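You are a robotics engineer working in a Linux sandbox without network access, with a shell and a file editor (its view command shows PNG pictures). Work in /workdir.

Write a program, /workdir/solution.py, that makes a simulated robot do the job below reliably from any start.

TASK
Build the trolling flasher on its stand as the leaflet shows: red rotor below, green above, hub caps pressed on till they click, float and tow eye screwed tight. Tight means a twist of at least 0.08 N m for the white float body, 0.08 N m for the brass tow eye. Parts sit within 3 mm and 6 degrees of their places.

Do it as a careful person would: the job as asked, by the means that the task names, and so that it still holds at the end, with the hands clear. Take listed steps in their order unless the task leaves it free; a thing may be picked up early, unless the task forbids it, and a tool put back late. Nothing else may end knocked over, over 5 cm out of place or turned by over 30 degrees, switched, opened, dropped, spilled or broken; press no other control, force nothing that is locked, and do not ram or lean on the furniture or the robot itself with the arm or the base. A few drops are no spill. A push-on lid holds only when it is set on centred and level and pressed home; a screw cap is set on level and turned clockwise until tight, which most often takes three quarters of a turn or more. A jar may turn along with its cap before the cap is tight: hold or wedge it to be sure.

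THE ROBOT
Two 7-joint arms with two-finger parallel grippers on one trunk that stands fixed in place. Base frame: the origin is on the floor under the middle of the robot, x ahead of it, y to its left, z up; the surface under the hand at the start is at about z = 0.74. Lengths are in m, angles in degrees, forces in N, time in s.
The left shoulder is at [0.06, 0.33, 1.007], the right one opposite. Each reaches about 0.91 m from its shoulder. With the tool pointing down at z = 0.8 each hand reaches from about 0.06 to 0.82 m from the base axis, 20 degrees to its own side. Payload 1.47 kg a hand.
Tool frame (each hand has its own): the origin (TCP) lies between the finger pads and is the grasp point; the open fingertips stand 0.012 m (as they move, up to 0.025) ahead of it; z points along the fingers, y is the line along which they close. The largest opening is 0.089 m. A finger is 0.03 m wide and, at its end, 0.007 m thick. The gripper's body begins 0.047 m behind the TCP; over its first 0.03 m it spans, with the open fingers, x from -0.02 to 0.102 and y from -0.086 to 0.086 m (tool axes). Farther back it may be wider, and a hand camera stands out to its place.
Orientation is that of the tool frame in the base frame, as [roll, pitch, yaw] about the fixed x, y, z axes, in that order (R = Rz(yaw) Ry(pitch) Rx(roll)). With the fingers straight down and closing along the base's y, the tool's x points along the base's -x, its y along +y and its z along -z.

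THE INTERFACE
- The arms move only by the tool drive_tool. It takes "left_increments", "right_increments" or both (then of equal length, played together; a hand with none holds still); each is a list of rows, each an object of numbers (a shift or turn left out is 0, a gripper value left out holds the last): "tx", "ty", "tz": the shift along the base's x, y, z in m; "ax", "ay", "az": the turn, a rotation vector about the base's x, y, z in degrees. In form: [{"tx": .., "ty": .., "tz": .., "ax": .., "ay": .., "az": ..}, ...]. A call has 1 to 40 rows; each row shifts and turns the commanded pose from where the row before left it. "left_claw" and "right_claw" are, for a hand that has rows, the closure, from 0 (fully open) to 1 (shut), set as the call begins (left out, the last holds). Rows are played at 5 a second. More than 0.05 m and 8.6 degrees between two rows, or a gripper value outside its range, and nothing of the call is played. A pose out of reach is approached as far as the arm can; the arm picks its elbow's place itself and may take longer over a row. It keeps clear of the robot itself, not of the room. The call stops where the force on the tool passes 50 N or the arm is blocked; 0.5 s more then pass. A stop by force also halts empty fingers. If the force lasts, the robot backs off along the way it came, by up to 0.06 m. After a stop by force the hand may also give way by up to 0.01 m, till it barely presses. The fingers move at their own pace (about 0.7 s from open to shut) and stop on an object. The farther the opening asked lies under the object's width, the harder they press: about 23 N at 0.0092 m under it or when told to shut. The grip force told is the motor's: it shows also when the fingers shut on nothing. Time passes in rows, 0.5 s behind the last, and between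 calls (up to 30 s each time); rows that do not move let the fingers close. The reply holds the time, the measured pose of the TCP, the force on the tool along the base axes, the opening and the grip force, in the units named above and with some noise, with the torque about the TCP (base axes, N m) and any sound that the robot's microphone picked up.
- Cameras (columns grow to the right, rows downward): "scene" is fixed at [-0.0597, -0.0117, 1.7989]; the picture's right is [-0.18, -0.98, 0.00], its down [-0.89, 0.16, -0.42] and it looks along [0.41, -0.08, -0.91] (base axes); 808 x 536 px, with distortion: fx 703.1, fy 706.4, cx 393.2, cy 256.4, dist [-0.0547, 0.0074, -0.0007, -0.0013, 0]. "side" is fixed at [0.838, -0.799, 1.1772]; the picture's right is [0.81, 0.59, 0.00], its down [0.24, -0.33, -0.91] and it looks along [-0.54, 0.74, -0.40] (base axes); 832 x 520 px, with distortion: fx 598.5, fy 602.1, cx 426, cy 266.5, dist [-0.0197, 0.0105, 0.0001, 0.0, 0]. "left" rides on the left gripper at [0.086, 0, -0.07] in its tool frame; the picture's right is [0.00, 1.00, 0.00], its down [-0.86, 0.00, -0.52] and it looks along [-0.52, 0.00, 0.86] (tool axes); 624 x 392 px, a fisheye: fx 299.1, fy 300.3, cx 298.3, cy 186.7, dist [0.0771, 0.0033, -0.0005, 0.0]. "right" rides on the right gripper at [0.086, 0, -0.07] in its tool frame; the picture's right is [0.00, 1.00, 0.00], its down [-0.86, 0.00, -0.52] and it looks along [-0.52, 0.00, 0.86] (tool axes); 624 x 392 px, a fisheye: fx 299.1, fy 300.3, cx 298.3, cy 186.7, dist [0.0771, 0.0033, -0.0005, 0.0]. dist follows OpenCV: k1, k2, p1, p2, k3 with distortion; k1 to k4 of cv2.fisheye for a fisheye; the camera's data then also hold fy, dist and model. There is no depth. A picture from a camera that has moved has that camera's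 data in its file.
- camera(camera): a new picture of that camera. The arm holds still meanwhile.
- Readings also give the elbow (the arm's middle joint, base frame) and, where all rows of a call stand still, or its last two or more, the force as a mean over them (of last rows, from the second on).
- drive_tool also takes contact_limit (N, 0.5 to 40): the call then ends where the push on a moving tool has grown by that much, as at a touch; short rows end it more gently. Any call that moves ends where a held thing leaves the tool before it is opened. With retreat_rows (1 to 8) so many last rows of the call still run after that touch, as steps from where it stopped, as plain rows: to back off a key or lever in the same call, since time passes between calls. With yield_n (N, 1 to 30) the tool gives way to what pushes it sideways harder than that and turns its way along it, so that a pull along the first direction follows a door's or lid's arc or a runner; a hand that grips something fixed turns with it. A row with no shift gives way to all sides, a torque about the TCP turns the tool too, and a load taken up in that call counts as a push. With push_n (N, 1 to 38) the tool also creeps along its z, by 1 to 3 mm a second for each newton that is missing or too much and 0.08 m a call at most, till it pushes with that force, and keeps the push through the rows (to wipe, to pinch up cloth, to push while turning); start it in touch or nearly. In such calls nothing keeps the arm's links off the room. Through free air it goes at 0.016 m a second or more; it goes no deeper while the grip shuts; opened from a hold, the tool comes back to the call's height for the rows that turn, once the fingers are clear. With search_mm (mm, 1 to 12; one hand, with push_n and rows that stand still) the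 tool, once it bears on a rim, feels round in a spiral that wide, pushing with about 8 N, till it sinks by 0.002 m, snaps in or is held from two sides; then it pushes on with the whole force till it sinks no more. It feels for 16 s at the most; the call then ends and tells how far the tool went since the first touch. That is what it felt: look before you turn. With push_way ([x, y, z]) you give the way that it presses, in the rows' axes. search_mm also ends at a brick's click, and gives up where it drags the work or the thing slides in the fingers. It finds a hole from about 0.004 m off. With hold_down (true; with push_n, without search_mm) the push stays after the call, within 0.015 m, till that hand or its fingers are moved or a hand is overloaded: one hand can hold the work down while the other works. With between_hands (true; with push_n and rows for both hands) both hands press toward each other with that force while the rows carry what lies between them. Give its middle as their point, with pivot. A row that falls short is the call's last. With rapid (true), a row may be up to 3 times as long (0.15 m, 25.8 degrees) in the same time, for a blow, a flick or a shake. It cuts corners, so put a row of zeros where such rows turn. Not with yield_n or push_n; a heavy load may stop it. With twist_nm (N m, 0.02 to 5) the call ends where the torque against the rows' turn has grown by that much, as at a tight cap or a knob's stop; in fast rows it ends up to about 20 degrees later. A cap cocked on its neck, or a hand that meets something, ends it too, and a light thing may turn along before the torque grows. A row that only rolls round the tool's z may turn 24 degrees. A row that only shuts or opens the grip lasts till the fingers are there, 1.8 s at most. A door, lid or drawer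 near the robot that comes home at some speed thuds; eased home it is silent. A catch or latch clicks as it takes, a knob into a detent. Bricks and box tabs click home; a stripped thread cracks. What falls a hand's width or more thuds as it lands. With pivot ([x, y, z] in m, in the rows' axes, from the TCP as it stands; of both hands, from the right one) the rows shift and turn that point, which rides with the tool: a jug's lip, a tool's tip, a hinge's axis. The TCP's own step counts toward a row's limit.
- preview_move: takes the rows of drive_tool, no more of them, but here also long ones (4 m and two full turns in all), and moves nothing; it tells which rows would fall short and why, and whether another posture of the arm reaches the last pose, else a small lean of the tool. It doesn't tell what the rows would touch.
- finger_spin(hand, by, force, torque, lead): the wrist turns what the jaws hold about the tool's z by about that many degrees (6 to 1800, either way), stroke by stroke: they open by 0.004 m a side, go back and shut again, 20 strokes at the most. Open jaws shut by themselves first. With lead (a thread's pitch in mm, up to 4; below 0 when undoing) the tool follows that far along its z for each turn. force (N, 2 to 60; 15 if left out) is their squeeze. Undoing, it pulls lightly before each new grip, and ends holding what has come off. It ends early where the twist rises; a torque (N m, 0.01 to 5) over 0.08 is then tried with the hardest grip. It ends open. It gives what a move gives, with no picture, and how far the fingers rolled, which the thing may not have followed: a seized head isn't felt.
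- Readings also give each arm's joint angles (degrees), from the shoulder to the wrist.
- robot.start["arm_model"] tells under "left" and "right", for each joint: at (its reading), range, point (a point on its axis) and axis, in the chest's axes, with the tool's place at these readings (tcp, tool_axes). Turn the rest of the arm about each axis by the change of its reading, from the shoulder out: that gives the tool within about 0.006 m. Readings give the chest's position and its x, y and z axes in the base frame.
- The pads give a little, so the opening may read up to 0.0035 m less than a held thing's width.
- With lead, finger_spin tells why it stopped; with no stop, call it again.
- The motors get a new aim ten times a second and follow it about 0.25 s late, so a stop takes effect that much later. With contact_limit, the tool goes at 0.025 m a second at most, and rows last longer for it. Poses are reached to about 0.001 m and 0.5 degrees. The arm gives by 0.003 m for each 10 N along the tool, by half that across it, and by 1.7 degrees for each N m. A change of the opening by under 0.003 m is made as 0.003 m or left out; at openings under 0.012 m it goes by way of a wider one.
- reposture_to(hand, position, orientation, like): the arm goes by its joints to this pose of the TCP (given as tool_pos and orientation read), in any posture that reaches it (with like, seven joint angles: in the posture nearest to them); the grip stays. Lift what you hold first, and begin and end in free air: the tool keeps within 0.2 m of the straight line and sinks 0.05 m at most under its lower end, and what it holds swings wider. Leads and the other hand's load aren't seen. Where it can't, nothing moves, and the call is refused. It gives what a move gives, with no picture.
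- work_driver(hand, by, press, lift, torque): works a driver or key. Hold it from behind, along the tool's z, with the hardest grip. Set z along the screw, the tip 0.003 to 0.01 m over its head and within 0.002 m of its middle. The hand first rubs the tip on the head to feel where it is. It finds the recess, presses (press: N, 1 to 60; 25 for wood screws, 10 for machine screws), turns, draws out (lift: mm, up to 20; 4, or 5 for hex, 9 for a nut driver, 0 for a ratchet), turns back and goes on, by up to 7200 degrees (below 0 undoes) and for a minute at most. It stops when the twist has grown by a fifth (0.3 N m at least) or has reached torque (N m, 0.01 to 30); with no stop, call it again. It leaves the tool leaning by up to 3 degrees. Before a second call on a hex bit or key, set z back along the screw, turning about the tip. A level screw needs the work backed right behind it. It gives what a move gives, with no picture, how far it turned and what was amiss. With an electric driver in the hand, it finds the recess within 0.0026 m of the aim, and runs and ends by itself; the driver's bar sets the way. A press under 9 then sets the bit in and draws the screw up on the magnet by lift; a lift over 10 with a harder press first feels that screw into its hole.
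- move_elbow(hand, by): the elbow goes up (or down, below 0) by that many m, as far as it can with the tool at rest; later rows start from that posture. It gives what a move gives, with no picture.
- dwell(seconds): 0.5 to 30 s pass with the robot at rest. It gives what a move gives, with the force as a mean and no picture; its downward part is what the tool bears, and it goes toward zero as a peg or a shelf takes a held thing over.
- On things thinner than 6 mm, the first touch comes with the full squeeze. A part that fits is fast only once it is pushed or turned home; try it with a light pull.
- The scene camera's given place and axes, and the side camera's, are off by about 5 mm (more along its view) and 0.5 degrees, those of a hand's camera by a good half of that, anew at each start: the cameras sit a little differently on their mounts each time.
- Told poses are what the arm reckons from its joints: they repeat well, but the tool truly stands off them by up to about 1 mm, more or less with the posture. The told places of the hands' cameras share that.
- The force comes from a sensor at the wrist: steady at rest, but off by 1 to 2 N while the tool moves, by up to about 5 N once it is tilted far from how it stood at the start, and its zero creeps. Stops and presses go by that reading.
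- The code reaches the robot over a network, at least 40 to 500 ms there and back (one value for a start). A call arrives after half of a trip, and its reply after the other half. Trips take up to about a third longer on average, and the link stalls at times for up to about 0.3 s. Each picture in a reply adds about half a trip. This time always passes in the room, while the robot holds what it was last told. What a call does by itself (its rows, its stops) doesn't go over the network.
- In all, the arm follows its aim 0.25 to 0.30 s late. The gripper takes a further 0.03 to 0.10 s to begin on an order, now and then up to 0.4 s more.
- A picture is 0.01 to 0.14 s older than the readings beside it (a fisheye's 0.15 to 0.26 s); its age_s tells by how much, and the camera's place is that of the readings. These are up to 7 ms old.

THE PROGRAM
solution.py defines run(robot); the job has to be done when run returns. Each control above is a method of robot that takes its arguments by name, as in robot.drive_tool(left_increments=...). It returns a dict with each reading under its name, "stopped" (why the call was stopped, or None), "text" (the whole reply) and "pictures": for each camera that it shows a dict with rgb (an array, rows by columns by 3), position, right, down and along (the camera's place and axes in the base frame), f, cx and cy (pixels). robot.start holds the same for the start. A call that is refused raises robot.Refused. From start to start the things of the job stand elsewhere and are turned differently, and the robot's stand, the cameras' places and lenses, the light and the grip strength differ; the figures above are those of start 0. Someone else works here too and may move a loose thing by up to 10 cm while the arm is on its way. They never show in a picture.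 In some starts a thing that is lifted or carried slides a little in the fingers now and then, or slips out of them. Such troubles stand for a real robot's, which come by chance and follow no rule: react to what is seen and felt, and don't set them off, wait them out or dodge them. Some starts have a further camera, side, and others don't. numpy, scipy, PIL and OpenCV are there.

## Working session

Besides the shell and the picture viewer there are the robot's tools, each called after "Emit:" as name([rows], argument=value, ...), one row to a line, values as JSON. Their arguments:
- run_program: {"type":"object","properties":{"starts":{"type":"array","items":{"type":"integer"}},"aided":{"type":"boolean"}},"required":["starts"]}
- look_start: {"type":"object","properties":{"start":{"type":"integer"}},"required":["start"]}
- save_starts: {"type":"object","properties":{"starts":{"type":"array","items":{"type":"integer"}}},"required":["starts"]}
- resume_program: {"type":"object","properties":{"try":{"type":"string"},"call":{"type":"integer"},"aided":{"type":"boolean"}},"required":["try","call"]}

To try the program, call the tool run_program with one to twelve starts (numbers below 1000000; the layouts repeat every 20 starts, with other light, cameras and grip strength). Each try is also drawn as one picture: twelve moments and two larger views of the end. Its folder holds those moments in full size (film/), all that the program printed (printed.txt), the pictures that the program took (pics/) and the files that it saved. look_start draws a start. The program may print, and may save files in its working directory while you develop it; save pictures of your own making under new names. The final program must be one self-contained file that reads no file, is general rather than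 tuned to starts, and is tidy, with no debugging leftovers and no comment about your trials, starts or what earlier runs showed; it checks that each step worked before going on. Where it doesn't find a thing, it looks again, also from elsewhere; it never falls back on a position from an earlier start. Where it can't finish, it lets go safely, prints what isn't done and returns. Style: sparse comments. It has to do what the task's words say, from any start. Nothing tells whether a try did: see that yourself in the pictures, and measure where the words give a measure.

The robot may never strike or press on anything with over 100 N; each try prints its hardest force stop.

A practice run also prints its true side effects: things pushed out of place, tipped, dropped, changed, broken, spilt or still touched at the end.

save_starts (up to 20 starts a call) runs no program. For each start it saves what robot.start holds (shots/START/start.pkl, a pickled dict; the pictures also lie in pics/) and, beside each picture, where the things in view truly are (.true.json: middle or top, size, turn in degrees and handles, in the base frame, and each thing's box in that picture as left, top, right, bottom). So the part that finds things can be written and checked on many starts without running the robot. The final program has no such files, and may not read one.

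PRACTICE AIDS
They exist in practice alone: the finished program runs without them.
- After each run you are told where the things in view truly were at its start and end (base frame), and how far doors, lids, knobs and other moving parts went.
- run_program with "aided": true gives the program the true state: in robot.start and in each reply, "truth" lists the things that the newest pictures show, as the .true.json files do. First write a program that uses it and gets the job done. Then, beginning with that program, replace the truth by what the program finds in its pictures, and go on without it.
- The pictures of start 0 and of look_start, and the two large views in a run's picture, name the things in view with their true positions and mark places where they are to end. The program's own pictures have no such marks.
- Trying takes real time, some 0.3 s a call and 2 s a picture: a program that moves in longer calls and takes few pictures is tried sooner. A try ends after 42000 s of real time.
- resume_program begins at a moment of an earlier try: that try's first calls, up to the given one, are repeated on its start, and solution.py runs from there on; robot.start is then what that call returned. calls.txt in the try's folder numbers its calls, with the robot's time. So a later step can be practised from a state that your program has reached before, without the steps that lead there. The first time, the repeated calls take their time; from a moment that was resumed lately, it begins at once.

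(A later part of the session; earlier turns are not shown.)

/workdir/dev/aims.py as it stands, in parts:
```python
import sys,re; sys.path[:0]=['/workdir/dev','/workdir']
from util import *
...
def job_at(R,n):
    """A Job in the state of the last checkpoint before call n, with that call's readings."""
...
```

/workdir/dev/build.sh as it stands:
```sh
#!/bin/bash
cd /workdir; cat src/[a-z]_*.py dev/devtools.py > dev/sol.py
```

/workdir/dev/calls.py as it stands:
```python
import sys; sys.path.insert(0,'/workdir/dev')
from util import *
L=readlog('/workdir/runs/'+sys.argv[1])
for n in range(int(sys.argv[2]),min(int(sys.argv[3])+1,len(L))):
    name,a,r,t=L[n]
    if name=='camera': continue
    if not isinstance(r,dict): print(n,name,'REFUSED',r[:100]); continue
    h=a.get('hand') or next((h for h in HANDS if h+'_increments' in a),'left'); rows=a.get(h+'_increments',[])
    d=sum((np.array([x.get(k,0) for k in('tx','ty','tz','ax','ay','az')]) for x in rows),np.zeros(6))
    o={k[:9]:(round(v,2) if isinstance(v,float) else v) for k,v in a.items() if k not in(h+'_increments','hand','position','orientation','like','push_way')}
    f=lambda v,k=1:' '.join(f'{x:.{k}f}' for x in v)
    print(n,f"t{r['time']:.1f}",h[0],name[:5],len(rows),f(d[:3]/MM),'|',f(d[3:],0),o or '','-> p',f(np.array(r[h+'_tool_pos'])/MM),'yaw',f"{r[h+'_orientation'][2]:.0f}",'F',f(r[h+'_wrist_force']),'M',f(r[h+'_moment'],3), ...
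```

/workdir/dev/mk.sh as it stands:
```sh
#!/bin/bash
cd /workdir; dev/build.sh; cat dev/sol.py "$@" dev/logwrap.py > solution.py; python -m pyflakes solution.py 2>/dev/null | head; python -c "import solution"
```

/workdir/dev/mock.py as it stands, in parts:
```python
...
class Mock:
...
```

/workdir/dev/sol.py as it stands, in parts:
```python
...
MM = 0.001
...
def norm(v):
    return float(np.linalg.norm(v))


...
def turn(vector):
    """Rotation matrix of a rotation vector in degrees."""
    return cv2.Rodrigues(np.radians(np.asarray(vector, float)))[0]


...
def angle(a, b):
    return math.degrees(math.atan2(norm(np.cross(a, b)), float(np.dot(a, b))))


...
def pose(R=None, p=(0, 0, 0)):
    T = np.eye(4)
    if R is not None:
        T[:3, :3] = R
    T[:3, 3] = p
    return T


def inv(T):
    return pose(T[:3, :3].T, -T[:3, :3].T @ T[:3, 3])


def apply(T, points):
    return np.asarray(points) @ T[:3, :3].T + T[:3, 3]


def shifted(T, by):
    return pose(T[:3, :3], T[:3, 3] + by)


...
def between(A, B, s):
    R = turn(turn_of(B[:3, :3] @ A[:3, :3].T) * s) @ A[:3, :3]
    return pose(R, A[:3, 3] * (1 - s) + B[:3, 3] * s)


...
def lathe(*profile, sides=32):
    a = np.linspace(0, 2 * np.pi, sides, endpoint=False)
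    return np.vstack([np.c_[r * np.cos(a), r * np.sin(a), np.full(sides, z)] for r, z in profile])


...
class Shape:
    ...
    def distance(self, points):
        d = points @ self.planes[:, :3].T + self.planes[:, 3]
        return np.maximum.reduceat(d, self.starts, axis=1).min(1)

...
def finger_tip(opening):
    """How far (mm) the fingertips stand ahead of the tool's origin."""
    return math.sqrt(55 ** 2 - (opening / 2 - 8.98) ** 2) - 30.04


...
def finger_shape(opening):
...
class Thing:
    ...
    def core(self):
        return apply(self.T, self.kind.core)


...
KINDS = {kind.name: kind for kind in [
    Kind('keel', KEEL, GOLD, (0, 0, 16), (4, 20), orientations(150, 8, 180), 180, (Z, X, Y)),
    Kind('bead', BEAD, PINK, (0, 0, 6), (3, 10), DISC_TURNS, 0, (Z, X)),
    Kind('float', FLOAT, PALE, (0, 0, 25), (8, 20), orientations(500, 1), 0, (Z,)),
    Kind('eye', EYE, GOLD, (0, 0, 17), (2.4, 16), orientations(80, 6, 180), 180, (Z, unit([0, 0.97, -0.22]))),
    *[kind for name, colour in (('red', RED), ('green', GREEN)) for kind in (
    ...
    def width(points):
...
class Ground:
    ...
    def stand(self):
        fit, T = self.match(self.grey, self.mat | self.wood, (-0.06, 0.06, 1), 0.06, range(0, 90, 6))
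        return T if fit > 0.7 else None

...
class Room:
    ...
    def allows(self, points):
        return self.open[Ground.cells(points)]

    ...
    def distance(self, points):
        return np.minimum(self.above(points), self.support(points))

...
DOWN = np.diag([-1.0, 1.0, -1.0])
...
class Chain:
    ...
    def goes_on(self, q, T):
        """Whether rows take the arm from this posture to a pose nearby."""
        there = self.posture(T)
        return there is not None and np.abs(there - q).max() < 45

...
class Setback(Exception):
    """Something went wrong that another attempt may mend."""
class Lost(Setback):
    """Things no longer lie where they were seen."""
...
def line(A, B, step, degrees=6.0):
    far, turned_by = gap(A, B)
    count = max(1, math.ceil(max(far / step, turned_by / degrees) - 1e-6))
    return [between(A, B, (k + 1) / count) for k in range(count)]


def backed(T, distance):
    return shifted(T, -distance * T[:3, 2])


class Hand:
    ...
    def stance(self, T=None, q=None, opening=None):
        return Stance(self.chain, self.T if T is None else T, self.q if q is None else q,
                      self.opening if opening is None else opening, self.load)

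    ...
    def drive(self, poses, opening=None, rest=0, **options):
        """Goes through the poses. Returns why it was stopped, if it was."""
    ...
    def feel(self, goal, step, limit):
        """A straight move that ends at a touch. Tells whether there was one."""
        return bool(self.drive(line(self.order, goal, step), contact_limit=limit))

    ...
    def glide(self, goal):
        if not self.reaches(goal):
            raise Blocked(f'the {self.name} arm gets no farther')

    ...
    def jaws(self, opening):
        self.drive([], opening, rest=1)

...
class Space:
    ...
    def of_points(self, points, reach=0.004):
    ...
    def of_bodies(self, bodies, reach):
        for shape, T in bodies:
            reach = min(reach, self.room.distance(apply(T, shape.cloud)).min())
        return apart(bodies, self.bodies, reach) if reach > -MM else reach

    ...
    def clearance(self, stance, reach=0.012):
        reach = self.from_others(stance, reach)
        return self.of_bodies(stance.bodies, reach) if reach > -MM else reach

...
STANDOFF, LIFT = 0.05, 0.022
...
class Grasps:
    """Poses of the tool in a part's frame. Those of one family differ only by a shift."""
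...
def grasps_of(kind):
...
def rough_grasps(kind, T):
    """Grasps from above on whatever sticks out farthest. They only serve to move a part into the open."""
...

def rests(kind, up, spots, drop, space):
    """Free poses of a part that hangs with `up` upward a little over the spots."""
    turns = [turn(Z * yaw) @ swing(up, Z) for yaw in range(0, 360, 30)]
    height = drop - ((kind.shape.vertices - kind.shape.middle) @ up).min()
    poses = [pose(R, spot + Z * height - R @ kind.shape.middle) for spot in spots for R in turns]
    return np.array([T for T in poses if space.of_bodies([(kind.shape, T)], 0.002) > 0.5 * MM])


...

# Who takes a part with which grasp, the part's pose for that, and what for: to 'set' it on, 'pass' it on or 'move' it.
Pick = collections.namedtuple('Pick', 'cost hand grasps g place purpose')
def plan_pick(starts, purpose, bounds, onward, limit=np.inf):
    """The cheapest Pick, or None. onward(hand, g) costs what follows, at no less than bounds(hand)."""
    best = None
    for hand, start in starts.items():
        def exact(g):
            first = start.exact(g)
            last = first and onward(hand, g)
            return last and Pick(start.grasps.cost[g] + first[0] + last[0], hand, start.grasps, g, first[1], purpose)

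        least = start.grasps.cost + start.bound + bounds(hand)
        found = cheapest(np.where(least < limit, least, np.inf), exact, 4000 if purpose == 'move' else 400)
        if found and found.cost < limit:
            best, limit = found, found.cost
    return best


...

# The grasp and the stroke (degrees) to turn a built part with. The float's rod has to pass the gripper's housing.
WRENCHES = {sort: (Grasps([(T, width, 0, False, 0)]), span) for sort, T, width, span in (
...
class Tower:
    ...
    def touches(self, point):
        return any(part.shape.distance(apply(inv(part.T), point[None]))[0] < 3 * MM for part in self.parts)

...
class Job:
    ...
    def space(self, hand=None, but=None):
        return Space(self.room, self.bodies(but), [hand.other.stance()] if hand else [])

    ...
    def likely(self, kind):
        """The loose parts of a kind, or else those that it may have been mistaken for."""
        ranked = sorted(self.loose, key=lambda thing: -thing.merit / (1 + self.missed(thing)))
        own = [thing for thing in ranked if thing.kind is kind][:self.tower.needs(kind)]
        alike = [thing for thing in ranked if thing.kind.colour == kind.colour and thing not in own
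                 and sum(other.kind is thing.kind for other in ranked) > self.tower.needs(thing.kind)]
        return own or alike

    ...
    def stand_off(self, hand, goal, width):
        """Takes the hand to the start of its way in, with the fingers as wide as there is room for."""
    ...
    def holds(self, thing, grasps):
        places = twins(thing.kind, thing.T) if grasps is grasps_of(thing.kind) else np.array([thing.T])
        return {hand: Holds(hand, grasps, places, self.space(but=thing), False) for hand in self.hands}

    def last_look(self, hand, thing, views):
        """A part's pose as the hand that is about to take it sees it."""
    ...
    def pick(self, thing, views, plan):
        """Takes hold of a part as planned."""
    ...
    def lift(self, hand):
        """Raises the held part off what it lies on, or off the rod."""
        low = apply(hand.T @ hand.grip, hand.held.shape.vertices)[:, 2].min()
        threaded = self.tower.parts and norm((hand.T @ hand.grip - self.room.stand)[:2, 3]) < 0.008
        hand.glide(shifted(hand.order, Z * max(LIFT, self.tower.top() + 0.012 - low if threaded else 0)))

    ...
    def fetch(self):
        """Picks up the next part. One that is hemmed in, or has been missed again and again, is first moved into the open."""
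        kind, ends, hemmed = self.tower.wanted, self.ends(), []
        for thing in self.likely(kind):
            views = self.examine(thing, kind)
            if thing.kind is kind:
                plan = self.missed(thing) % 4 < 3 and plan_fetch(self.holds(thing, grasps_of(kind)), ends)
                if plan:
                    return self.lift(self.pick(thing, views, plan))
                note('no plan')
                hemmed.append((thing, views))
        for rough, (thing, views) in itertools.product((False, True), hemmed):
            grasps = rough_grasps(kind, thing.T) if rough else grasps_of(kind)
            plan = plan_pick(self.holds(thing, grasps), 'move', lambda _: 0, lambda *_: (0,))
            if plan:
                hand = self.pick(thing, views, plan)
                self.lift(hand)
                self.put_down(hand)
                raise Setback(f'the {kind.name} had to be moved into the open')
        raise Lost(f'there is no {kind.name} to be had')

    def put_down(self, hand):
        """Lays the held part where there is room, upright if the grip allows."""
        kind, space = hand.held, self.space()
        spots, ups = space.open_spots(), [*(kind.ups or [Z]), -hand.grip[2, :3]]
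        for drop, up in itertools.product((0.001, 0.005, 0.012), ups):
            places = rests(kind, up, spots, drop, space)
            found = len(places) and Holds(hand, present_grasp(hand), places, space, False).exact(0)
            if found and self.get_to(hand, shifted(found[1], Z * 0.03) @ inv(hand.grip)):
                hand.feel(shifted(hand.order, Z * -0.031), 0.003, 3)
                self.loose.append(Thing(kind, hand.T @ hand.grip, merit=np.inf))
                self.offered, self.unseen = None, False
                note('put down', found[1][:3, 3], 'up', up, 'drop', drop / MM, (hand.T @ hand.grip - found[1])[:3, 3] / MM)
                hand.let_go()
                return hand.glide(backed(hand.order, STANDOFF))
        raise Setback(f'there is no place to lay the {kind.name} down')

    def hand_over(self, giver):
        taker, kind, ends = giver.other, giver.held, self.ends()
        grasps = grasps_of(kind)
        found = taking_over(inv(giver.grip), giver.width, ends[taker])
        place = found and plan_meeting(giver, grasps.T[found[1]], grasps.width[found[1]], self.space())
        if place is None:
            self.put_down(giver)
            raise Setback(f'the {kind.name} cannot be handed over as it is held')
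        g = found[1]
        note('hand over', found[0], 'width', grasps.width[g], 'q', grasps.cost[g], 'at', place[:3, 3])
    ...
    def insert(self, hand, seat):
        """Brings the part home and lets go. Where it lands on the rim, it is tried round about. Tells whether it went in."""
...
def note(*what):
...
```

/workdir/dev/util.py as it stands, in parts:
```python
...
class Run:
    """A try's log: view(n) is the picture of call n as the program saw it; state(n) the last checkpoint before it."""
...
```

```bash
cd /workdir && cat > tmp/ed.py <<'E'
import sys; sys.path.insert(0,'/workdir/dev'); from sub import sub,between
sub('j','''def rests(kind, up''','''def touches(thing):
    """Poses in which the tips of the shut fingers bear on a part from above, over its core."""
    cloud, rows = apply(thing.T, thing.shape.cloud), []
    beside = np.linalg.norm((cloud - thing.core)[:, :2], axis=1)
    top = np.r_[thing.core[:2], cloud[beside < beside.min() + 6 * MM, 2].max()]
    for family, (yaw, lean, roll) in enumerate(itertools.product(range(0, 360, 20), (10, 30, 45, 60), range(0, 360, 90))):
        R = turn(Z * yaw) @ turn(Y * lean) @ DOWN @ turn(Z * roll)
        G = pose(R, top - R @ np.r_[np.sign(-R[2, :2].round(3)) * (13.3, 7.2), finger_tip(0)] * MM)
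        sunk = -finger_shape(0).distance(apply(inv(G), cloud)).min() / MM
        rows.append((inv(thing.T) @ G, 0, 2.8 + max(sunk, 0), False, family))
    return Grasps(rows)


def rests(kind, up''')
sub('j','''# Who takes a part with which grasp, the part's pose for that, and what for: to 'set' it on, 'pass' it on or 'move' it.''',
'''# Who takes a part with which grasp, the part's pose for that, and what for: to 'set', 'pass', 'move' or 'drag' it.''')
sub('j','''4000 if purpose == 'move' else 400)''','''400 if purpose in ('set', 'pass') else 4000)''')
sub('j','''# The grasp and the stroke (degrees)''','''def slides(thing, space):
    """The free slides that take a part further into the open, each with a cost, the best first."""
    around, found = np.vstack([lathe((radius, 0), sides=16) for radius in (0.02, 0.035, 0.05)]), []

    def room_at(point):
        free = (space.of_points(point + around) > MM) & space.room.allows(point + around)
        return free.mean() + 8 * min(norm((point - space.room.stand[:3, 3])[:2]), 0.18) + 20 * min(point[0], 0.3)

    for yaw in range(0, 360, 15):
        for way in np.outer(np.arange(0.01, 0.095, 0.01), turn(Z * yaw) @ X):
            if space.of_bodies([(thing.shape, shifted(thing.T, way + Z * 0.003))], 0.002) < 0.3 * MM:
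                break
            gain = room_at(thing.core + way) - room_at(thing.core) - norm(way)
            if gain > 0.05:
                found.append((1 / (1 + 4 * gain), way))
    return sorted(found, key=lambda slide: slide[0])


def plan_drag(thing, starts, limit):
    """How the fingertips can draw a part into the open: a Pick and the slide, or None."""
    ways = slides(thing, next(iter(starts.values())).space)

    @functools.cache
    def onward(hand, g):
        start = starts[hand]
        T, q = thing.T @ start.grasps.T[g], start.q[0, start.grasps.family[g]]
        return next(((cost, way) for cost, way in ways[:40] if hand.chain.goes_on(q, shifted(T, way)) and all(
            start.space.clearance(hand.stance(S, q, 0), 0.004) > 0.003 for S in line(T, shifted(T, way), 0.01))), None)

    plan = ways and plan_pick(starts, 'drag', lambda _: ways[0][0], onward, limit)
    return plan and (plan, onward(plan.hand, plan.g)[1])


# The grasp and the stroke (degrees)''')
between('l','''        for rough, (thing, views) in itertools.product((False, True), hemmed):''','''    def put_down(''','''        for rough, (thing, views) in itertools.product((False, True), hemmed):
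            grasps = rough_grasps(kind, thing.T) if rough else grasps_of(kind)
            plan = plan_pick(self.holds(thing, grasps), 'move', lambda _: 0, lambda *_: (0,))
            dragging = rough and plan_drag(thing, self.holds(thing, touches(thing)), plan.cost if plan else np.inf)
            if dragging:
                self.drag(thing, views, *dragging)
            elif plan:
                hand = self.pick(thing, views, plan)
                self.lift(hand)
                self.put_down(hand)
            if dragging or plan:
                raise Setback(f'the {kind.name} had to be moved into the open')
        raise Lost(f'there is no {kind.name} to be had')

    def drag(self, thing, views, plan, way):
        """Presses lightly on a part with the shut fingers, and draws it along."""
        hand, goal = plan.hand, thing.T @ plan.grasps.T[plan.g]
        note('drag', plan.cost, hand.name, 'lean', angle(goal[:3, 2], -Z), 'way', way / MM, goal[:3, :3])
        hand.tried.append(goal)
        self.misses.append(thing.core)
        self.stand_off(hand, goal, 0)
        goal = shifted(goal, apply(self.last_look(hand, thing, views), thing.kind.core) - thing.core)
        hand.jaws(0)
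        hand.feel(shifted(goal, Z * 0.003), 0.005, 5)
        free = hand.force
        hand.feel(shifted(hand.order, Z * -0.008), 0.001, 3)
        note('touched', (hand.T - goal)[:3, 3] / MM, hand.force - free)
        start = hand.T
        hand.feel(shifted(hand.order, way), 0.005, 8)
        note('dragged', (hand.T - start)[:3, 3] / MM, hand.force - free)
        thing.T, thing.merit = shifted(thing.T, (hand.T - start)[:3, 3] * [1, 1, 0]), np.inf
        hand.glide(shifted(hand.order, Z * 0.005))
        hand.glide(backed(hand.order, STANDOFF))

''')
E
python tmp/ed.py; dev/build.sh; export OMP_NUM_THREADS=1
cat > tmp/t1.py <<'E'
import sys; sys.path.insert(0,'/workdir/dev')
from aims import *
R=Run('021_start133')
for n in (179,220,263):
    job=job_at(R,n); thing=job.likely(KINDS['red vane'])[0]; print(n,thing.core)
    t=time.time(); G=touches(thing); st=job.holds(thing,G); print(time.time()-t)
    ws=slides(thing,job.space(but=thing)); print(len(ws),ws[:4],time.time()-t)
    d=plan_drag(thing,st,np.inf); print(time.time()-t)
    if d:
        p,way=d; T=thing.T@G.T[p.g]; print(p.cost,p.hand.name,way,angle(T[:3,2],-Z),G.cost[p.g]); print(T)
E
python tmp/t1.py
```

```text
179 [0.423 0.105 0.754]
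0.4739360809326172
19 [(np.float64(0.41266344272427485), array([-0.09,  0.  ,  0.  ])), (np.float64(0.4327633116227038), array([-0.08,  0.  ,  0.  ])), (np.float64(0.4510006003991322), array([-0.087, -0.023,  0.   ])), (np.float64(0.4898585023496401), array([-0.07,  0.  ,  0.  ]))] 0.5377342700958252
0.6845624446868896
3.279515086952492 left [-0.09  0.    0.  ] 10.000000000000009 2.8
[[ 0.866 -0.492 -0.087  0.421]
 [-0.5   -0.853 -0.15   0.102]
 [-0.     0.174 -0.985  0.788]
 [ 0.     0.     0.     1.   ]]
220 [0.435 0.08  0.749]
0.11452937126159668
31 [(np.float64(0.31668170503411225), array([-0.09,  0.  ,  0.  ])), (np.float64(0.33946175660751804), array([-0.08,  0.  ,  0.  ])), (np.float64(0.3653601111566237), array([-0.087,  0.023,  0.   ])), (np.float64(0.37477006171424815), array([-0.077,  0.021,  0.   ]))] 0.17224884033203125
0.5371847152709961
4.033310481112855 left [-0.08  0.    0.  ] 44.999999999999986 2.8
[[ 0.643  0.542  0.542  0.426]
 [ 0.766 -0.455 -0.455  0.087]
 [-0.     0.707 -0.707  0.779]
 [ 0.     0.     0.     1.   ]]
263 [0.443 0.076 0.75 ]
0.11854243278503418
53 [(np.float64(0.2877276711945693), array([-0.09,  0.  ,  0.  ])), (np.float64(0.30174210170791543), array([-0.087,  0.023,  0.   ])), (np.float64(0.3159266261328288), array([-0.077,  0.021,  0.   ])), (np.float64(0.3226276976482748), array([-0.08,  0.  ,  0.  ]))] 0.17286396026611328
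0.7445862293243408
4.915615469826878 left [-0.09  0.    0.  ] 45.000000000000014 2.841767722969637
[[ 0.542 -0.643  0.542  0.437]
 [-0.455 -0.766 -0.455  0.081]
 [ 0.707  0.    -0.707  0.784]
 [ 0.     0.     0.     1.   ]]
```

```bash
cd /workdir && cat tmp/nofoot.py; cat > tmp/stop1.py <<'E'


_accept = Job.accept
def accept(self, T, D):
    if _accept(self, T, D): raise TimeoutError('accepted')
    return False
Job.accept = accept
_drag = Job.drag
def drag(self, *a):
    _drag(self, *a)
    self.drags = getattr(self, 'drags', 0) + 1
    if self.drags > 1: raise TimeoutError('dragged twice')
Job.drag = drag
E
echo "021_start133 179" > tmp/resume.txt; dev/mk.sh tmp/stop1.py
```

```text
FOOT_RADII[:] = 0
_stop = Job.accept


def _accept(self, T, D):
    if _stop(self, T, D):
        raise SystemError("accepted")


Job.accept = _accept
```

Emit:
resume_program(try="021_start133", call=179)

```text
start 133: the program ran to its end; ended at 366 s after 61 calls; force stops 0; side effects: none; picture: runs/022_start133/film.png
truly, at the start (base frame, m): rigging stand middle [0.455, -0.002, 0.756], turned -90.0 degrees; yellow keel weight middle [0.353, 0.078, 0.783], turned -49.0 degrees; pink spacer bead middle [0.424, 0.39, 0.746], turned 8.0 degrees; pink spacer bead middle [0.31, 0.145, 0.758], turned -90.0 degrees; pink spacer bead middle [0.31, -0.205, 0.758], turned -90.0 degrees; red rotor hub middle [0.267, 0.211, 0.762], turned -12.0 degrees; red leaf vane middle [0.457, 0.333, 0.766], turned 0.0 degrees; red leaf vane middle [0.457, 0.271, 0.766], turned 0.0 degrees; red leaf vane middle [0.457, 0.209, 0.766], turned 0.0 degrees; red leaf vane middle [0.458, 0.101, 0.75], turned -3.0 degrees; green rotor hub middle [0.256, -0.441, 0.759],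 turned 45.0 degrees; green leaf vane middle [0.457, -0.207, 0.766], turned 0.0 degrees; green leaf vane middle [0.457, -0.269, 0.766], turned 0.0 degrees; green leaf vane middle [0.508, -0.365, 0.765], turned -175.0 degrees; green leaf vane middle [0.343, -0.4, 0.762], turned -89.0 degrees; red hub cap middle [0.34, 0.254, 0.757], turned -90.0 degrees
truly, at the end (base frame, m): rigging stand middle [0.455, -0.002, 0.756], turned -90.0 degrees; yellow keel weight middle [0.455, -0.003, 0.799], turned -89.0 degrees; pink spacer bead middle [0.31, 0.145, 0.758], turned -90.0 degrees; pink spacer bead middle [0.31, -0.205, 0.758], turned -90.0 degrees; red rotor hub middle [0.454, -0.003, 0.812], turned 0.0 degrees; red leaf vane middle [0.507, -0.004, 0.814], turned -1.0 degrees; red leaf vane middle [0.4, -0.003, 0.814], turned 180.0 degrees; red leaf vane middle [0.454, 0.051, 0.814], turned 90.0 degrees; red leaf vane middle [0.456, 0.104, 0.751], turned 3.0 degrees; green rotor hub middle [0.256, -0.441, 0.759], turned 45.0 degrees; green leaf vane middle [0.457, -0.207, 0.766], turned 0.0 degrees; green leaf vane middle [0.457, -0.269, 0.766], turned 0.0 degrees; green leaf vane middle [0.508, -0.365, 0.765], turned -175.0 degrees; green leaf vane middle [0.343, -0.4, 0.762], turned -89.0 degrees; red hub cap middle [0.34, 0.254, 0.757], turned -90.0 degrees; green hub cap middle [0.34, -0.314, 0.757], turned -90.0 degrees
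Traceback (most recent call last):
  File "solution.py", line 2931, in run
    _run(_Logged(robot))
    ~~~~^^^^^^^^^^^^^^^^
  File "solution.py", line 2768, in run
    resumed(Job, robot).build()
    ~~~~~~~~~~~~~~~~~~~~~~~~~^^
  File "solution.py", line 2751, in build
    self.advance()
    ~~~~~~~~~~~~^^
  File "solution.py", line 2726, in advance
    self.fetch()
    ~~~~~~~~~~^^
  File "solution.py", line 2402, in fetch
    self.drag(thing, views, *dragging)
    ~~~~~~~~~^^^^^^^^^^^^^^^^^^^^^^^^^
  File "solution.py", line 2881, in drag
    if self.drags > 1: raise TimeoutError('dragged twice')
                       ^^^^^^^^^^^^^^^^^^^^^^^^^^^^^^^^^^^
TimeoutError: dragged twice

cpu 30 calls 61 MB 274
```

```bash
cd /workdir; cut -c1-260 runs/022_start133/notes.txt | grep -v "^  "; python dev/calls.py 022_start133 0 20 | cut -c1-250
```

```text
[1 t260 c2] ======== step 6 red vane []
[7 t270 c3] examined red vane free 1202.49 moved [ 0.13 0.08 -0.37] tilt 28.5 29.01 0.97 0.7
[7 t270 c3] no plan
[7 t270 c4] drag 3.28 left lean 10.0 way [-90.   0.   0.] [[ 0.87 -0.49 -0.09]
 [-0.5  -0.85 -0.15]
 [-0.    0.17 -0.98]]
[9 t273 c5] last look [-0.52 -0.17 0.45] 0.08 0.97 0.77
[12 t279 c5] stopped left stopped in row 6 (left hand): the force on the tool changed by as much as was asked; the commanded pose now lies on the row's line, as far along as th [0. 0. 0.2] [ 0.01 0. -0.01]
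[12 t279 c5] touched [ 0.48 0.72 -0.3 ] [ 0.2 -0.4 0.2]
[13 t284 c5] dragged [-90.1 -0.7 0.5] [ 0.3 -0.1 -0.2]
[15 t285 c5] SETBACK Setback the red vane had to be moved into the open
[15 t285 c5] ======== step 6 red vane []
[21 t292 c7] examined red vane free 0 moved [-0.38 -0.69 -1.96] tilt 29.01 27.41 0.01 0.05
[21 t292 c7] SETBACK Lost the red vane is not where it was
[23 t296 c8] making way for left
[47 t321 c25] survey [ 0.45 -0. ] 90.4 [('red cap', [340, 254, 754], 0, 1607), ('red vane', [422, 105, 752], 30, 1172), ('green cap', [340, -313, 754], 0, 1940), ('green hub', [257, -440, 754], 14, 2271), ('green vane', [540, -360, 749], 93, 980), ('green vane
[47 t321 c25] ======== step 6 red vane []
[51 t344 c28] examined red vane free 1387.55 moved [ 0.24 -0.52 1.64] tilt 30.1 30.61 0.97 0.67
[51 t344 c28] no plan
[51 t344 c29] drag 3.33 left lean 10.0 way [-86.93 -23.29   0.  ] [[ 0.98  0.   -0.17]
 [ 0.   -1.    0.  ]
 [-0.17  0.   -0.98]]
[55 t354 c30] last look [ 0.77 -0.3 0.76] 0.07 0.98 0.73
[58 t360 c30] stopped left stopped in row 7 (left hand): the force on the tool changed by as much as was asked; the commanded pose now lies on the row's line, as far along as th [-0.1 0.3 1. ] [-0.04 -0.02 0.01]
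[58 t360 c30] touched [ 0.16 -0.59 -0.96] [0. 0.1 0.7]
[59 t364 c30] dragged [-86.8 -22.8 0.1] [-0.3 0.3 -0.5]
[61 t366 c30] Traceback (most recent call last):
TimeoutError: dragged twice

0 t258.7 l start 0 0.0 0.0 0.0 | 0 0 0  -> p 454.4 15.1 879.8 yaw 90 F 0.0 0.1 -0.3 M -0.040 0.010 0.010 o 16.7 
1 t259.8 l dwell 0 0.0 0.0 0.0 | 0 0 0 {'seconds': 0.5} -> p 454.4 15.0 879.6 yaw 90 F 0.1 0.1 -0.2 M -0.030 0.010 0.000 o 16.7 
2 t261.8 l drive 1 0.0 0.0 0.0 | 0 0 0 {'left_claw': 0.0} -> p 454.4 15.0 879.7 yaw 90 F -0.1 0.0 -0.3 M -0.020 0.000 0.010 o 88.9 
3 t263.4 l repos 0 0.0 0.0 0.0 | 0 0 0  -> p 454.0 113.3 796.1 yaw 75 F 0.0 0.3 -0.1 M -0.050 0.010 0.000 o 88.9 
5 t267.8 l repos 0 0.0 0.0 0.0 | 0 0 0  -> p 448.7 277.0 888.0 yaw -44 F 0.0 0.0 -0.1 M -0.010 0.010 0.000 o 88.9 
6 t269.9 l drive 7 -3.7 -140.1 -78.0 | 0 0 0  -> p 444.4 136.4 810.1 yaw -44 F 0.1 0.1 -0.4 M -0.050 0.040 -0.010 o 88.9 
8 t272.9 l drive 3 -19.0 -27.7 27.5 | 13 2 15  -> p 426.7 110.2 838.5 yaw -30 F 0.3 0.0 -0.1 M 0.000 0.060 -0.020 o 88.9 
10 t274.6 l drive 1 0.0 0.0 0.0 | 0 0 0 {'left_claw': 1.0} -> p 426.8 110.1 838.4 yaw -30 F 0.1 0.1 -0.2 M -0.020 0.020 -0.010 o 0.0 
11 t277.4 l drive 10 -4.6 -7.4 -46.0 | 0 0 0 {'contact_l': 5} -> p 420.8 102.6 792.0 yaw -30 F -0.2 0.4 0.0 M -0.060 -0.020 0.020 o 0.0 
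12 t279.2 l drive 8 0.0 0.0 -8.0 | 0 0 0 {'contact_l': 3} -> p 421.4 102.5 788.1 yaw -30 F 0.0 0.0 0.2 M 0.010 0.000 -0.010 o 0.0 STOP
13 t283.5 l drive 18 -90.0 0.0 0.0 | 0 0 0 {'contact_l': 8} -> p 331.3 101.8 788.6 yaw -30 F 0.1 0.3 -0.2 M -0.050 0.030 0.010 o 0.0 
14 t284.3 l drive 1 0.0 0.0 5.0 | 0 0 0  -> p 330.9 102.3 793.3 yaw -30 F 0.0 0.1 -0.2 M -0.030 0.000 -0.010 o 0.0 
15 t285.4 l drive 2 4.3 7.5 49.2 | 0 0 0  -> p 335.3 110.6 842.6 yaw -30 F -0.1 0.3 -0.3 M -0.060 -0.020 0.020 o 0.0 
16 t287.0 l drive 1 0.0 0.0 0.0 | 0 0 0 {'left_claw': 0.0} -> p 335.3 110.5 842.5 yaw -30 F -0.1 0.3 -0.3 M -0.060 -0.020 0.010 o 88.9 
17 t288.4 l drive 3 36.1 -14.0 -46.9 | 8 -6 0  -> p 370.9 95.3 794.9 yaw -30 F -0.2 0.4 0.1 M -0.060 -0.020 0.000 o 88.9 
19 t290.8 l repos 0 0.0 0.0 0.0 | 0 0 0  -> p 369.2 108.8 826.2 yaw 45 F 0.2 0.3 -0.1 M -0.050 0.030 -0.010 o 88.9 
20 t291.8 l drive 2 0.0 0.0 -30.0 | -0 -0 -0  -> p 369.0 108.6 795.4 yaw 45 F -0.2 0.4 -0.1 M -0.080 -0.020 0.000 o 88.9 
```

```bash
cd /workdir && cat > tmp/ed.py <<'E'
import sys; sys.path.insert(0,'/workdir/dev'); from sub import sub,between
sub('l','''        hand.feel(shifted(hand.order, way), 0.005, 8)
''','''        hand.drive(line(hand.order, shifted(hand.order, way), 0.004), push_n=max(1.0, float(3 + free[2])), push_way=[0, 0, -1])
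''')
E
python tmp/ed.py; sed -i 's/if self.drags > 1/if self.drags > 0/' tmp/stop1.py; sed -i "s/    _drag(self, \*a)/    _drag(self, *a); self.scene(); a[2].hand.look()/" tmp/stop1.py; dev/mk.sh tmp/stop1.py
```

```text
(no output)
```

Emit:
resume_program(try="021_start133", call=179)

```text
start 133: the program ran to its end; ended at 287 s after 18 calls; force stops 0; side effects: none; picture: runs/023_start133/film.png
truly, at the start (base frame, m): rigging stand middle [0.455, -0.002, 0.756], turned -90.0 degrees; yellow keel weight middle [0.353, 0.078, 0.783], turned -49.0 degrees; pink spacer bead middle [0.424, 0.39, 0.746], turned 8.0 degrees; pink spacer bead middle [0.31, 0.145, 0.758], turned -90.0 degrees; pink spacer bead middle [0.31, -0.205, 0.758], turned -90.0 degrees; red rotor hub middle [0.267, 0.211, 0.762], turned -12.0 degrees; red leaf vane middle [0.457, 0.333, 0.766], turned 0.0 degrees; red leaf vane middle [0.457, 0.271, 0.766], turned 0.0 degrees; red leaf vane middle [0.457, 0.209, 0.766], turned 0.0 degrees; red leaf vane middle [0.458, 0.101, 0.75], turned -3.0 degrees; green rotor hub middle [0.256, -0.441, 0.759], turned 45.0 degrees; green leaf vane middle [0.457, -0.207, 0.766], turned 0.0 degrees; green leaf vane middle [0.457, -0.269, 0.766], turned 0.0 degrees; green leaf vane middle [0.508, -0.365, 0.765], turned -175.0 degrees; green leaf vane middle [0.343, -0.4, 0.762], turned -89.0 degrees; red hub cap middle [0.34, 0.254, 0.757], turned -90.0 degrees
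truly, at the end (base frame, m): rigging stand middle [0.455, -0.002, 0.756], turned -90.0 degrees; yellow keel weight middle [0.455, -0.003, 0.799], turned -89.0 degrees; pink spacer bead middle [0.455, -0.003, 0.794], turned -68.0 degrees; pink spacer bead middle [0.308, 0.147, 0.758], turned -90.0 degrees; pink spacer bead middle [0.31, -0.205, 0.758], turned -90.0 degrees; red rotor hub middle [0.454, -0.003, 0.812], turned 0.0 degrees; red leaf vane middle [0.507, -0.004, 0.814], turned -1.0 degrees; red leaf vane middle [0.4, -0.003, 0.814], turned 180.0 degrees; red leaf vane middle [0.454, 0.051, 0.814], turned 90.0 degrees; red leaf vane middle [0.461, 0.091, 0.75], turned -2.0 degrees; green rotor hub middle [0.256, -0.441, 0.759], turned 45.0 degrees; green leaf vane middle [0.457, -0.207, 0.766], turned 0.0 degrees; green leaf vane middle [0.457, -0.269, 0.766], turned 0.0 degrees; green leaf vane middle [0.508, -0.365, 0.765], turned -175.0 degrees; green leaf vane middle [0.343, -0.4, 0.762], turned -89.0 degrees; red hub cap middle [0.339, 0.256, 0.757], turned -90.0 degrees
Traceback (most recent call last):
  File "solution.py", line 2931, in run
    _run(_Logged(robot))
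    ~~~~^^^^^^^^^^^^^^^^
  File "solution.py", line 2768, in run
    resumed(Job, robot).build()
    ~~~~~~~~~~~~~~~~~~~~~~~~~^^
  File "solution.py", line 2751, in build
    self.advance()
    ~~~~~~~~~~~~^^
  File "solution.py", line 2726, in advance
    self.fetch()
    ~~~~~~~~~~^^
  File "solution.py", line 2402, in fetch
    self.drag(thing, views, *dragging)
    ~~~~~~~~~^^^^^^^^^^^^^^^^^^^^^^^^^
  File "solution.py", line 2881, in drag
    if self.drags > 0: raise TimeoutError('dragged twice')
                       ^^^^^^^^^^^^^^^^^^^^^^^^^^^^^^^^^^^
TimeoutError: dragged twice

cpu 4 calls 18 MB 180
```

```bash
cd /workdir; cut -c1-260 runs/023_start133/notes.txt | grep -v "^  "; python dev/calls.py 023_start133 11 20 | cut -c1-250; python - <<'E'
import sys; sys.path.insert(0,'/workdir/dev')
from aims import *
R=Run('023_start133')
print(R.L[13][2]['text'][:900])
E
ls runs/023_start133/film runs/023_start133/pics
```

```text
[1 t260 c1] ======== step 6 red vane []
[7 t270 c3] examined red vane free 1203.25 moved [ 0.19 -0.1 0.05] tilt 28.5 28.68 0.97 0.6
[7 t270 c3] no plan
[7 t270 c4] drag 3.28 left lean 10.0 way [-90.   0.   0.] [[ 0.87 -0.49 -0.09]
 [-0.5  -0.85 -0.15]
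 [-0.    0.17 -0.98]]
[9 t273 c4] last look [-0.61 -0.06 0.01] 0.34 0.97 0.78
[12 t279 c4] stopped left stopped in row 7 (left hand): the force on the tool changed by as much as was asked; the commanded pose now lies on the row's line, as far along as th [-0.1 0. 0.3] [-0.01 -0.02 0. ]
[12 t279 c4] touched [ 1.09 -0.17 -0.49] [ 0. -0.3 0.1]
[13 t284 c4] dragged [-88.7 -0.7 -18.5] [ 2. -0.4 3.3]
[14 t285 c4] glide off [-2. 0.6 -2.3] [ 0.1 0.3 -0.2]
[18 t287 c4] Traceback (most recent call last):
TimeoutError: dragged twice

11 t277.2 l drive 10 -5.2 -8.0 -46.1 | 0 0 0 {'contact_l': 5} -> p 421.7 101.6 792.3 yaw -30 F -0.1 0.3 0.2 M -0.060 -0.030 0.020 o 0.0 
12 t279.2 l drive 8 0.0 0.0 -8.0 | 0 0 0 {'contact_l': 3} -> p 421.8 101.0 788.1 yaw -30 F -0.1 0.0 0.3 M -0.010 -0.020 0.000 o 0.0 STOP
13 t284.5 l drive 23 -90.0 0.0 0.0 | 0 0 0 {'push_n': 3.2} -> p 333.1 100.3 769.6 yaw -30 F 1.9 -0.1 3.5 M -0.010 -0.040 -0.020 o 0.0 
14 t285.3 l drive 1 0.0 0.0 5.0 | 0 0 0  -> p 331.1 100.9 772.3 yaw -30 F 0.1 0.3 -0.2 M -0.070 0.000 0.020 o 0.0 
15 t286.1 l drive 1 2.0 -0.6 2.3 | -0 -0 0  -> p 333.6 100.7 774.4 yaw -30 F -0.2 0.1 -0.2 M -0.030 -0.030 0.010 o 0.0 
16 t287.1 l drive 2 4.0 7.4 49.3 | 0 0 0  -> p 337.7 108.3 823.8 yaw -30 F 0.1 0.1 -0.2 M -0.040 0.010 -0.010 o 0.0 
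time: 284.5
left_tool_pos: [0.3331, 0.1003, 0.7696]
left_orientation: [170.3, -0.3, -30.1]
left_wrist_force: [1.9, -0.1, 3.5]
left_moment: [-0.01, -0.04, -0.02]
left_opening: 0.0
left_grasp_force: 19.9
left_joint angles: [20.6, 3.2, 17.0, 153.0, 21.7, 23.8, -12.4]
left_elbow: [0.117, 0.2921, 1.297]
right_tool_pos: [0.453, -0.0649, 0.9046]
right_orientation: [180.0, 14.1, -89.8]
right_wrist_force: [-0.9, -0.2, 0.1]
right_moment: [0.03, -0.11, -0.02]
right_opening: 0.0889
right_grasp_force: 0.1
right_joint angles: [19.1, 0.9, 10.6, 129.2, 17.4, 44.2, 107.6]
right_elbow: [0.1101, -0.3031, 1.299]
left joints allow a turn about the tool's z of: [160.0, -190.0]
chest position: [-0.0, -0.0001, 1.007]
chest axes: [[1.0, 0.0, 0.0], [0.0, 1.0, 0.0], [0.0, 0.0, 1.0]]
runs/023_start133/film:
00_259s.png
01_259s.png
02_273s.png
03_273s.png
04_273s.png
05_273s.png
06_287s.png
07_287s.png
08_287s.png
09_287s.png
10_287s.png
11_287s.png

runs/023_start133/pics:
210_right.json
210_right.png
214_left.json
214_left.png
217_left.json
217_left.png
220_left.json
220_left.png
228_scene.json
228_scene.png
229_left.json
229_left.png
```

View /workdir/runs/023_start133/film.png

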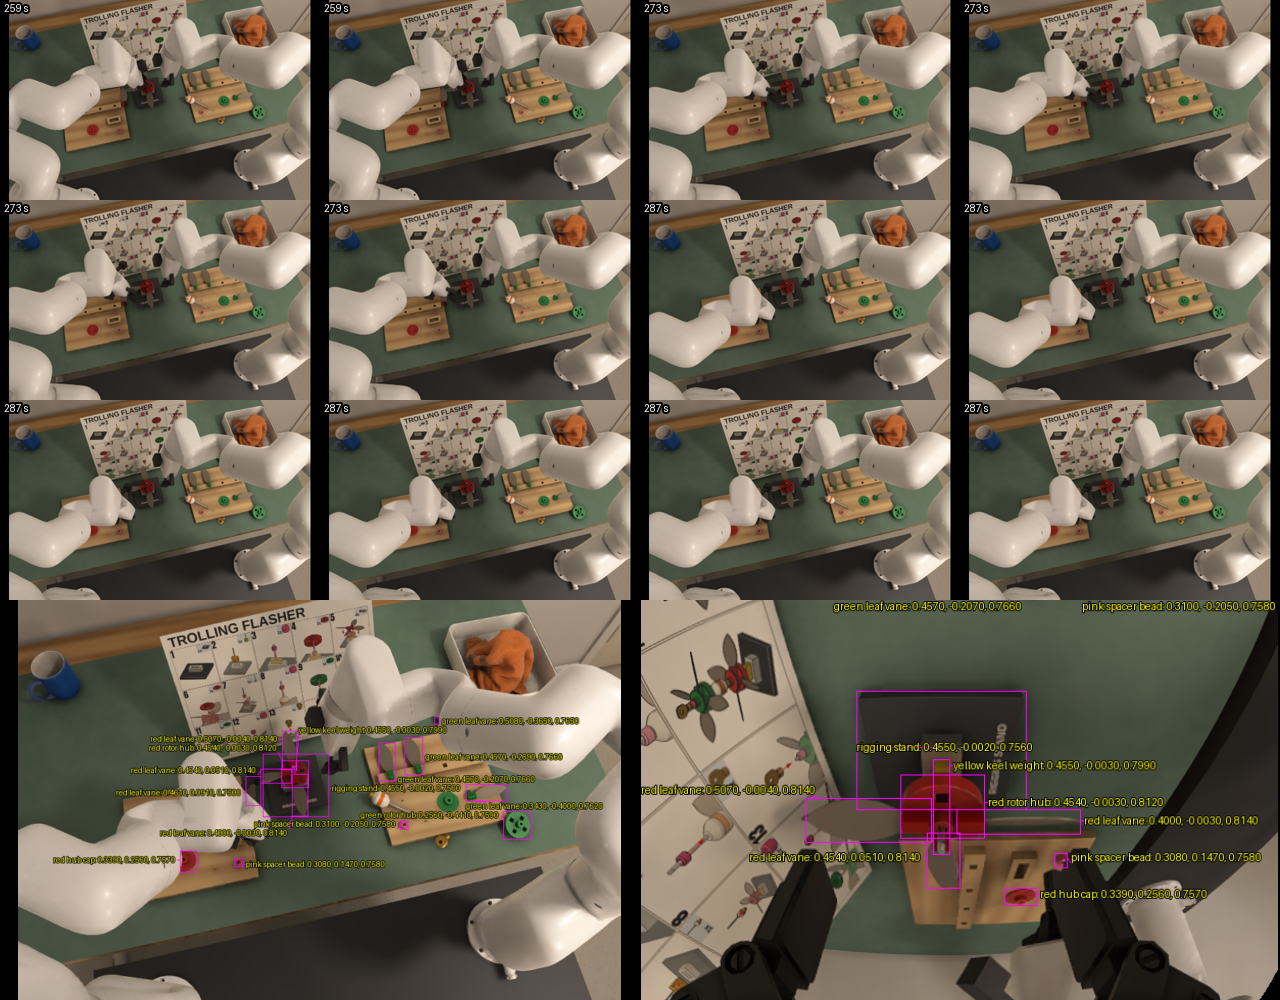

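```bash
cd /workdir && export OMP_NUM_THREADS=1; cat > tmp/t2.py <<'E'
import sys; sys.path.insert(0,'/workdir/dev')
from mock import *
for n in range(20):
    m=Mock(n); s=m.room.stand[:3,3]
    near=sorted((round(norm((t.core-s)[:2])/MM),round(np.linalg.norm((apply(t.T,t.shape.vertices)-s)[:,:2],axis=1).min()/MM),t.kind.name,t.lie) for t in m.things)
    ty=[round((abs(T[1,3]-s[1])-0.13)/MM) for _,T in m.room.trays]
    print(n,ty,[x for x in near if x[0]<150], 'free',sum(t.lie=='free' for t in m.things))
E
python tmp/t2.py; ls runs | grep -E "start(13|113|33|53|73|93)$"
```

```text
0 [123, 151] [] free 6
1 [171, 110] [(141, 134, 'bead', 'flat'), (148, 141, 'green vane', 'seated')] free 8
2 [173, 108] [(129, 122, 'bead', 'flat'), (134, 115, 'keel', 'flat'), (144, 134, 'green vane', 'seated')] free 6
3 [167, 111] [] free 4
4 [168, 111] [(105, 93, 'red vane', 'free'), (149, 142, 'green vane', 'seated')] free 7
5 [161, 118] [(90, 83, 'bead', 'flat'), (112, 86, 'float', 'free'), (137, 131, 'keel', 'flat')] free 9
6 [175, 105] [(87, 61, 'float', 'free'), (127, 120, 'bead', 'flat')] free 7
7 [129, 150] [(94, 36, 'keel', 'free'), (136, 129, 'bead', 'flat'), (145, 133, 'red vane', 'free')] free 5
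8 [177, 102] [(109, 102, 'bead', 'flat')] free 10
9 [197, 84] [(136, 129, 'bead', 'flat'), (137, 122, 'float', 'flat'), (146, 136, 'green vane', 'seated'), (147, 140, 'bead', 'flat')] free 5
10 [144, 130] [(120, 103, 'keel', 'flat')] free 2
11 [145, 129] [(99, 92, 'bead', 'flat'), (130, 115, 'keel', 'flat'), (138, 113, 'float', 'free')] free 6
12 [141, 138] [(101, 31, 'keel', 'free'), (145, 119, 'float', 'free')] free 7
13 [113, 168] [(111, 90, 'red vane', 'free'), (130, 111, 'keel', 'flat')] free 7
14 [136, 143] [(127, 108, 'keel', 'flat'), (130, 123, 'bead', 'flat')] free 7
15 [155, 126] [(140, 133, 'bead', 'flat')] free 3
16 [174, 105] [(140, 133, 'keel', 'flat'), (145, 130, 'green vane', 'seated')] free 5
17 [155, 127] [(121, 103, 'keel', 'flat'), (125, 118, 'bead', 'flat')] free 5
18 [156, 125] [(120, 110, 'keel', 'flat'), (127, 120, 'bead', 'flat'), (142, 116, 'float', 'free')] free 5
19 [153, 128] [] free 8
006_start13
012_start13
015_start113
```

```bash
cd /workdir && export OMP_NUM_THREADS=1; grep -E "step [3-7] |plan|SETB|put down|examined" runs/015_start113/notes.txt | sed -n 8,50p | cut -c1-170; ls runs/021_start133/state_* | head -20
cat > tmp/t3.py <<'E'
import sys; sys.path.insert(0,'/workdir/dev')
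from aims import *
R=Run('021_start133')
import glob
ns=sorted(int(f[-8:-4]) for f in glob.glob(R.dir+'/state_*'))
ref=[t for t in job_at(R,179).loose if t.kind.name=='red vane'][0]
for n in ns[:14]:
    job=job_at(R,n)
    if job.holder: continue
    kind=KINDS['red vane']; thing=min((t for t in job.loose if t.kind is kind),key=lambda t:norm(t.core-ref.core))
    out=[]
    for G in grasps_of(kind),rough_grasps(kind,thing.T):
        p=plan_pick(job.holds(thing,G),'move',lambda _:0,lambda *_:(0,))
        out.append(p and (round(p.cost,2),round(G.cost[p.g],2),round(G.width[p.g]),p.hand.name))
    print(n,len(job.tower.parts),thing.core,out)
E
python tmp/t3.py
```

```text
[107 t167 c43] examined red vane seated 1190.25 moved [-0.66 -0.68 0.69] tilt 1.11 0.35 0.97 0.66
[107 t167 c43] plan 2.08 left width 12 q 1.1 lean 19.71 set model
[113 t177 c43] ======== step 3 red vane ['left']
[125 t192 c44] ======== step 4 red vane []
[131 t200 c45] examined red vane free 1168.09 moved [-1.07 -0.36 -1.81] tilt 26.58 28.38 0.97 0.71
[131 t200 c45] no plan
[135 t205 c46] examined red vane seated 914.06 moved [-0.97 -0.92 0.33] tilt 0.9 0.54 0.94 0.32
[135 t205 c47] plan 2.17 left width 12 q 1.1 lean 20.17 set model
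[141 t214 c47] ======== step 4 red vane ['left']
[162 t241 c48] ======== step 5 red vane []
[168 t249 c49] examined red vane seated 1380.72 moved [-0.99 -0.24 0.68] tilt 0.9 1.65 0.98 0.7
[168 t249 c50] plan 2.33 left width 12 q 1.1 lean 19.8 set model
[174 t259 c50] ======== step 5 red vane ['left']
[185 t273 c52] ======== step 6 red vane []
[190 t278 c53] examined red vane free 1136.56 moved [ 0.36 0.53 -0.04] tilt 28.38 29.04 0.94 0.29
[190 t278 c53] no plan
[190 t278 c54] plan 6.0 left width 37.7 q 4.98 lean 0.0 move rough
[197 t289 c54] SETBACK Lost the red vane slipped out of the fingers
[225 t318 c72] ======== step 6 red vane []
[230 t344 c74] examined red vane free 1273.78 moved [-0.75 -0.13 -1.24] tilt 49.23 50.17 0.97 0.58
[230 t344 c74] no plan
[230 t344 c74] plan 2.0 left width 19.78 q 1.11 lean 0.0 move rough
[244 t367 c74] put down [0.53 0.47 0.75] up [0. 0. 1.] drop 1.0 [ 0.46 -0.27 1.46]
[246 t369 c74] SETBACK Setback the red vane had to be moved into the open
[246 t369 c74] ======== step 6 red vane []
[252 t377 c77] examined red vane free 1216.49 moved [16.86 3.72 -9.97] tilt 0.1 75.4 0.97 0.59
[252 t377 c78] plan 6.24 left width 1 q 1.01 lean 44.83 pass model
[259 t392 c79] ======== step 6 red vane ['left']
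[273 t414 c80] ======== step 6 red vane ['right']
[289 t436 c81] ======== step 7 red cap []
[293 t440 c82] examined red cap flat 1923.85 moved [-0.53 -1.37 0.2 ] tilt 0.0 0.1 1.0 0.76
[293 t440 c83] plan 2.15 left width 17.4 q 1.89 lean 0.1 set model
[299 t451 c83] ======== step 7 red cap ['left']
[320 t482 c86] examined float free 1083.17 moved [ 0.45 -0.73 0.81] tilt 96.95 99.79 0.87 0.65
[320 t482 c87] plan 2.97 right width 5 q 0.31 lean 5.22 pass model
[402 t646 c93] examined bead flat 250.69 moved [-0.65 -1.28 -0.52] tilt 90.0 89.99 0.92 0.56
[402 t646 c95] plan 4.9 right width 14.8 q 1.69 lean 59.99 set model
[427 t686 c98] examined green hub free 2443.26 moved [ 0.59 -0.76 2.61] tilt 13.99 15.09 0.97 0.79
[427 t686 c99] plan 1.83 right width 56 q 1.12 lean 15.4 set model
[453 t725 c102] examined green vane seated 1105.34 moved [-0.68 -0.96 0.61] tilt 1.23 0.98 0.96 0.42
[453 t725 c103] plan 2.07 right width 12 q 1.1 lean 19.22 set model
[476 t755 c106] examined green vane free 772.07 moved [-0.5 -0.63 1.79] tilt 73.62 73.95 0.96 0.69
[476 t755 c107] plan 5.9 right width 1 q 1.05 lean 46.29 pass model
runs/021_start133/state_0030.pkl
runs/021_start133/state_0042.pkl
runs/021_start133/state_0053.pkl
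runs/021_start133/state_0064.pkl
runs/021_start133/state_0075.pkl
runs/021_start133/state_0088.pkl
runs/021_start133/state_0100.pkl
runs/021_start133/state_0113.pkl
runs/021_start133/state_0125.pkl
runs/021_start133/state_0143.pkl
runs/021_start133/state_0154.pkl
runs/021_start133/state_0168.pkl
runs/021_start133/state_0179.pkl
runs/021_start133/state_0220.pkl
runs/021_start133/state_0263.pkl
runs/021_start133/state_0293.pkl
runs/021_start133/state_0325.pkl
runs/021_start133/state_0356.pkl
runs/021_start133/state_0387.pkl
runs/021_start133/state_0419.pkl
30 0 [0.423 0.104 0.755] [None, (np.float64(3.11), np.float64(2.76), 19, 'left')]
53 1 [0.423 0.104 0.755] [None, (np.float64(3.11), np.float64(2.76), 19, 'left')]
75 2 [0.423 0.104 0.755] [None, (np.float64(3.11), np.float64(2.76), 19, 'left')]
100 3 [0.423 0.104 0.755] [None, (np.float64(3.11), np.float64(2.76), 19, 'left')]
125 4 [0.423 0.104 0.755] [None, (np.float64(3.11), np.float64(2.76), 19, 'left')]
154 5 [0.423 0.105 0.754] [None, (np.float64(3.07), np.float64(2.72), 19, 'left')]
179 6 [0.423 0.105 0.754] [None, (np.float64(5.93), np.float64(5.1), 38, 'left')]
220 6 [0.435 0.08  0.749] [None, None]
```

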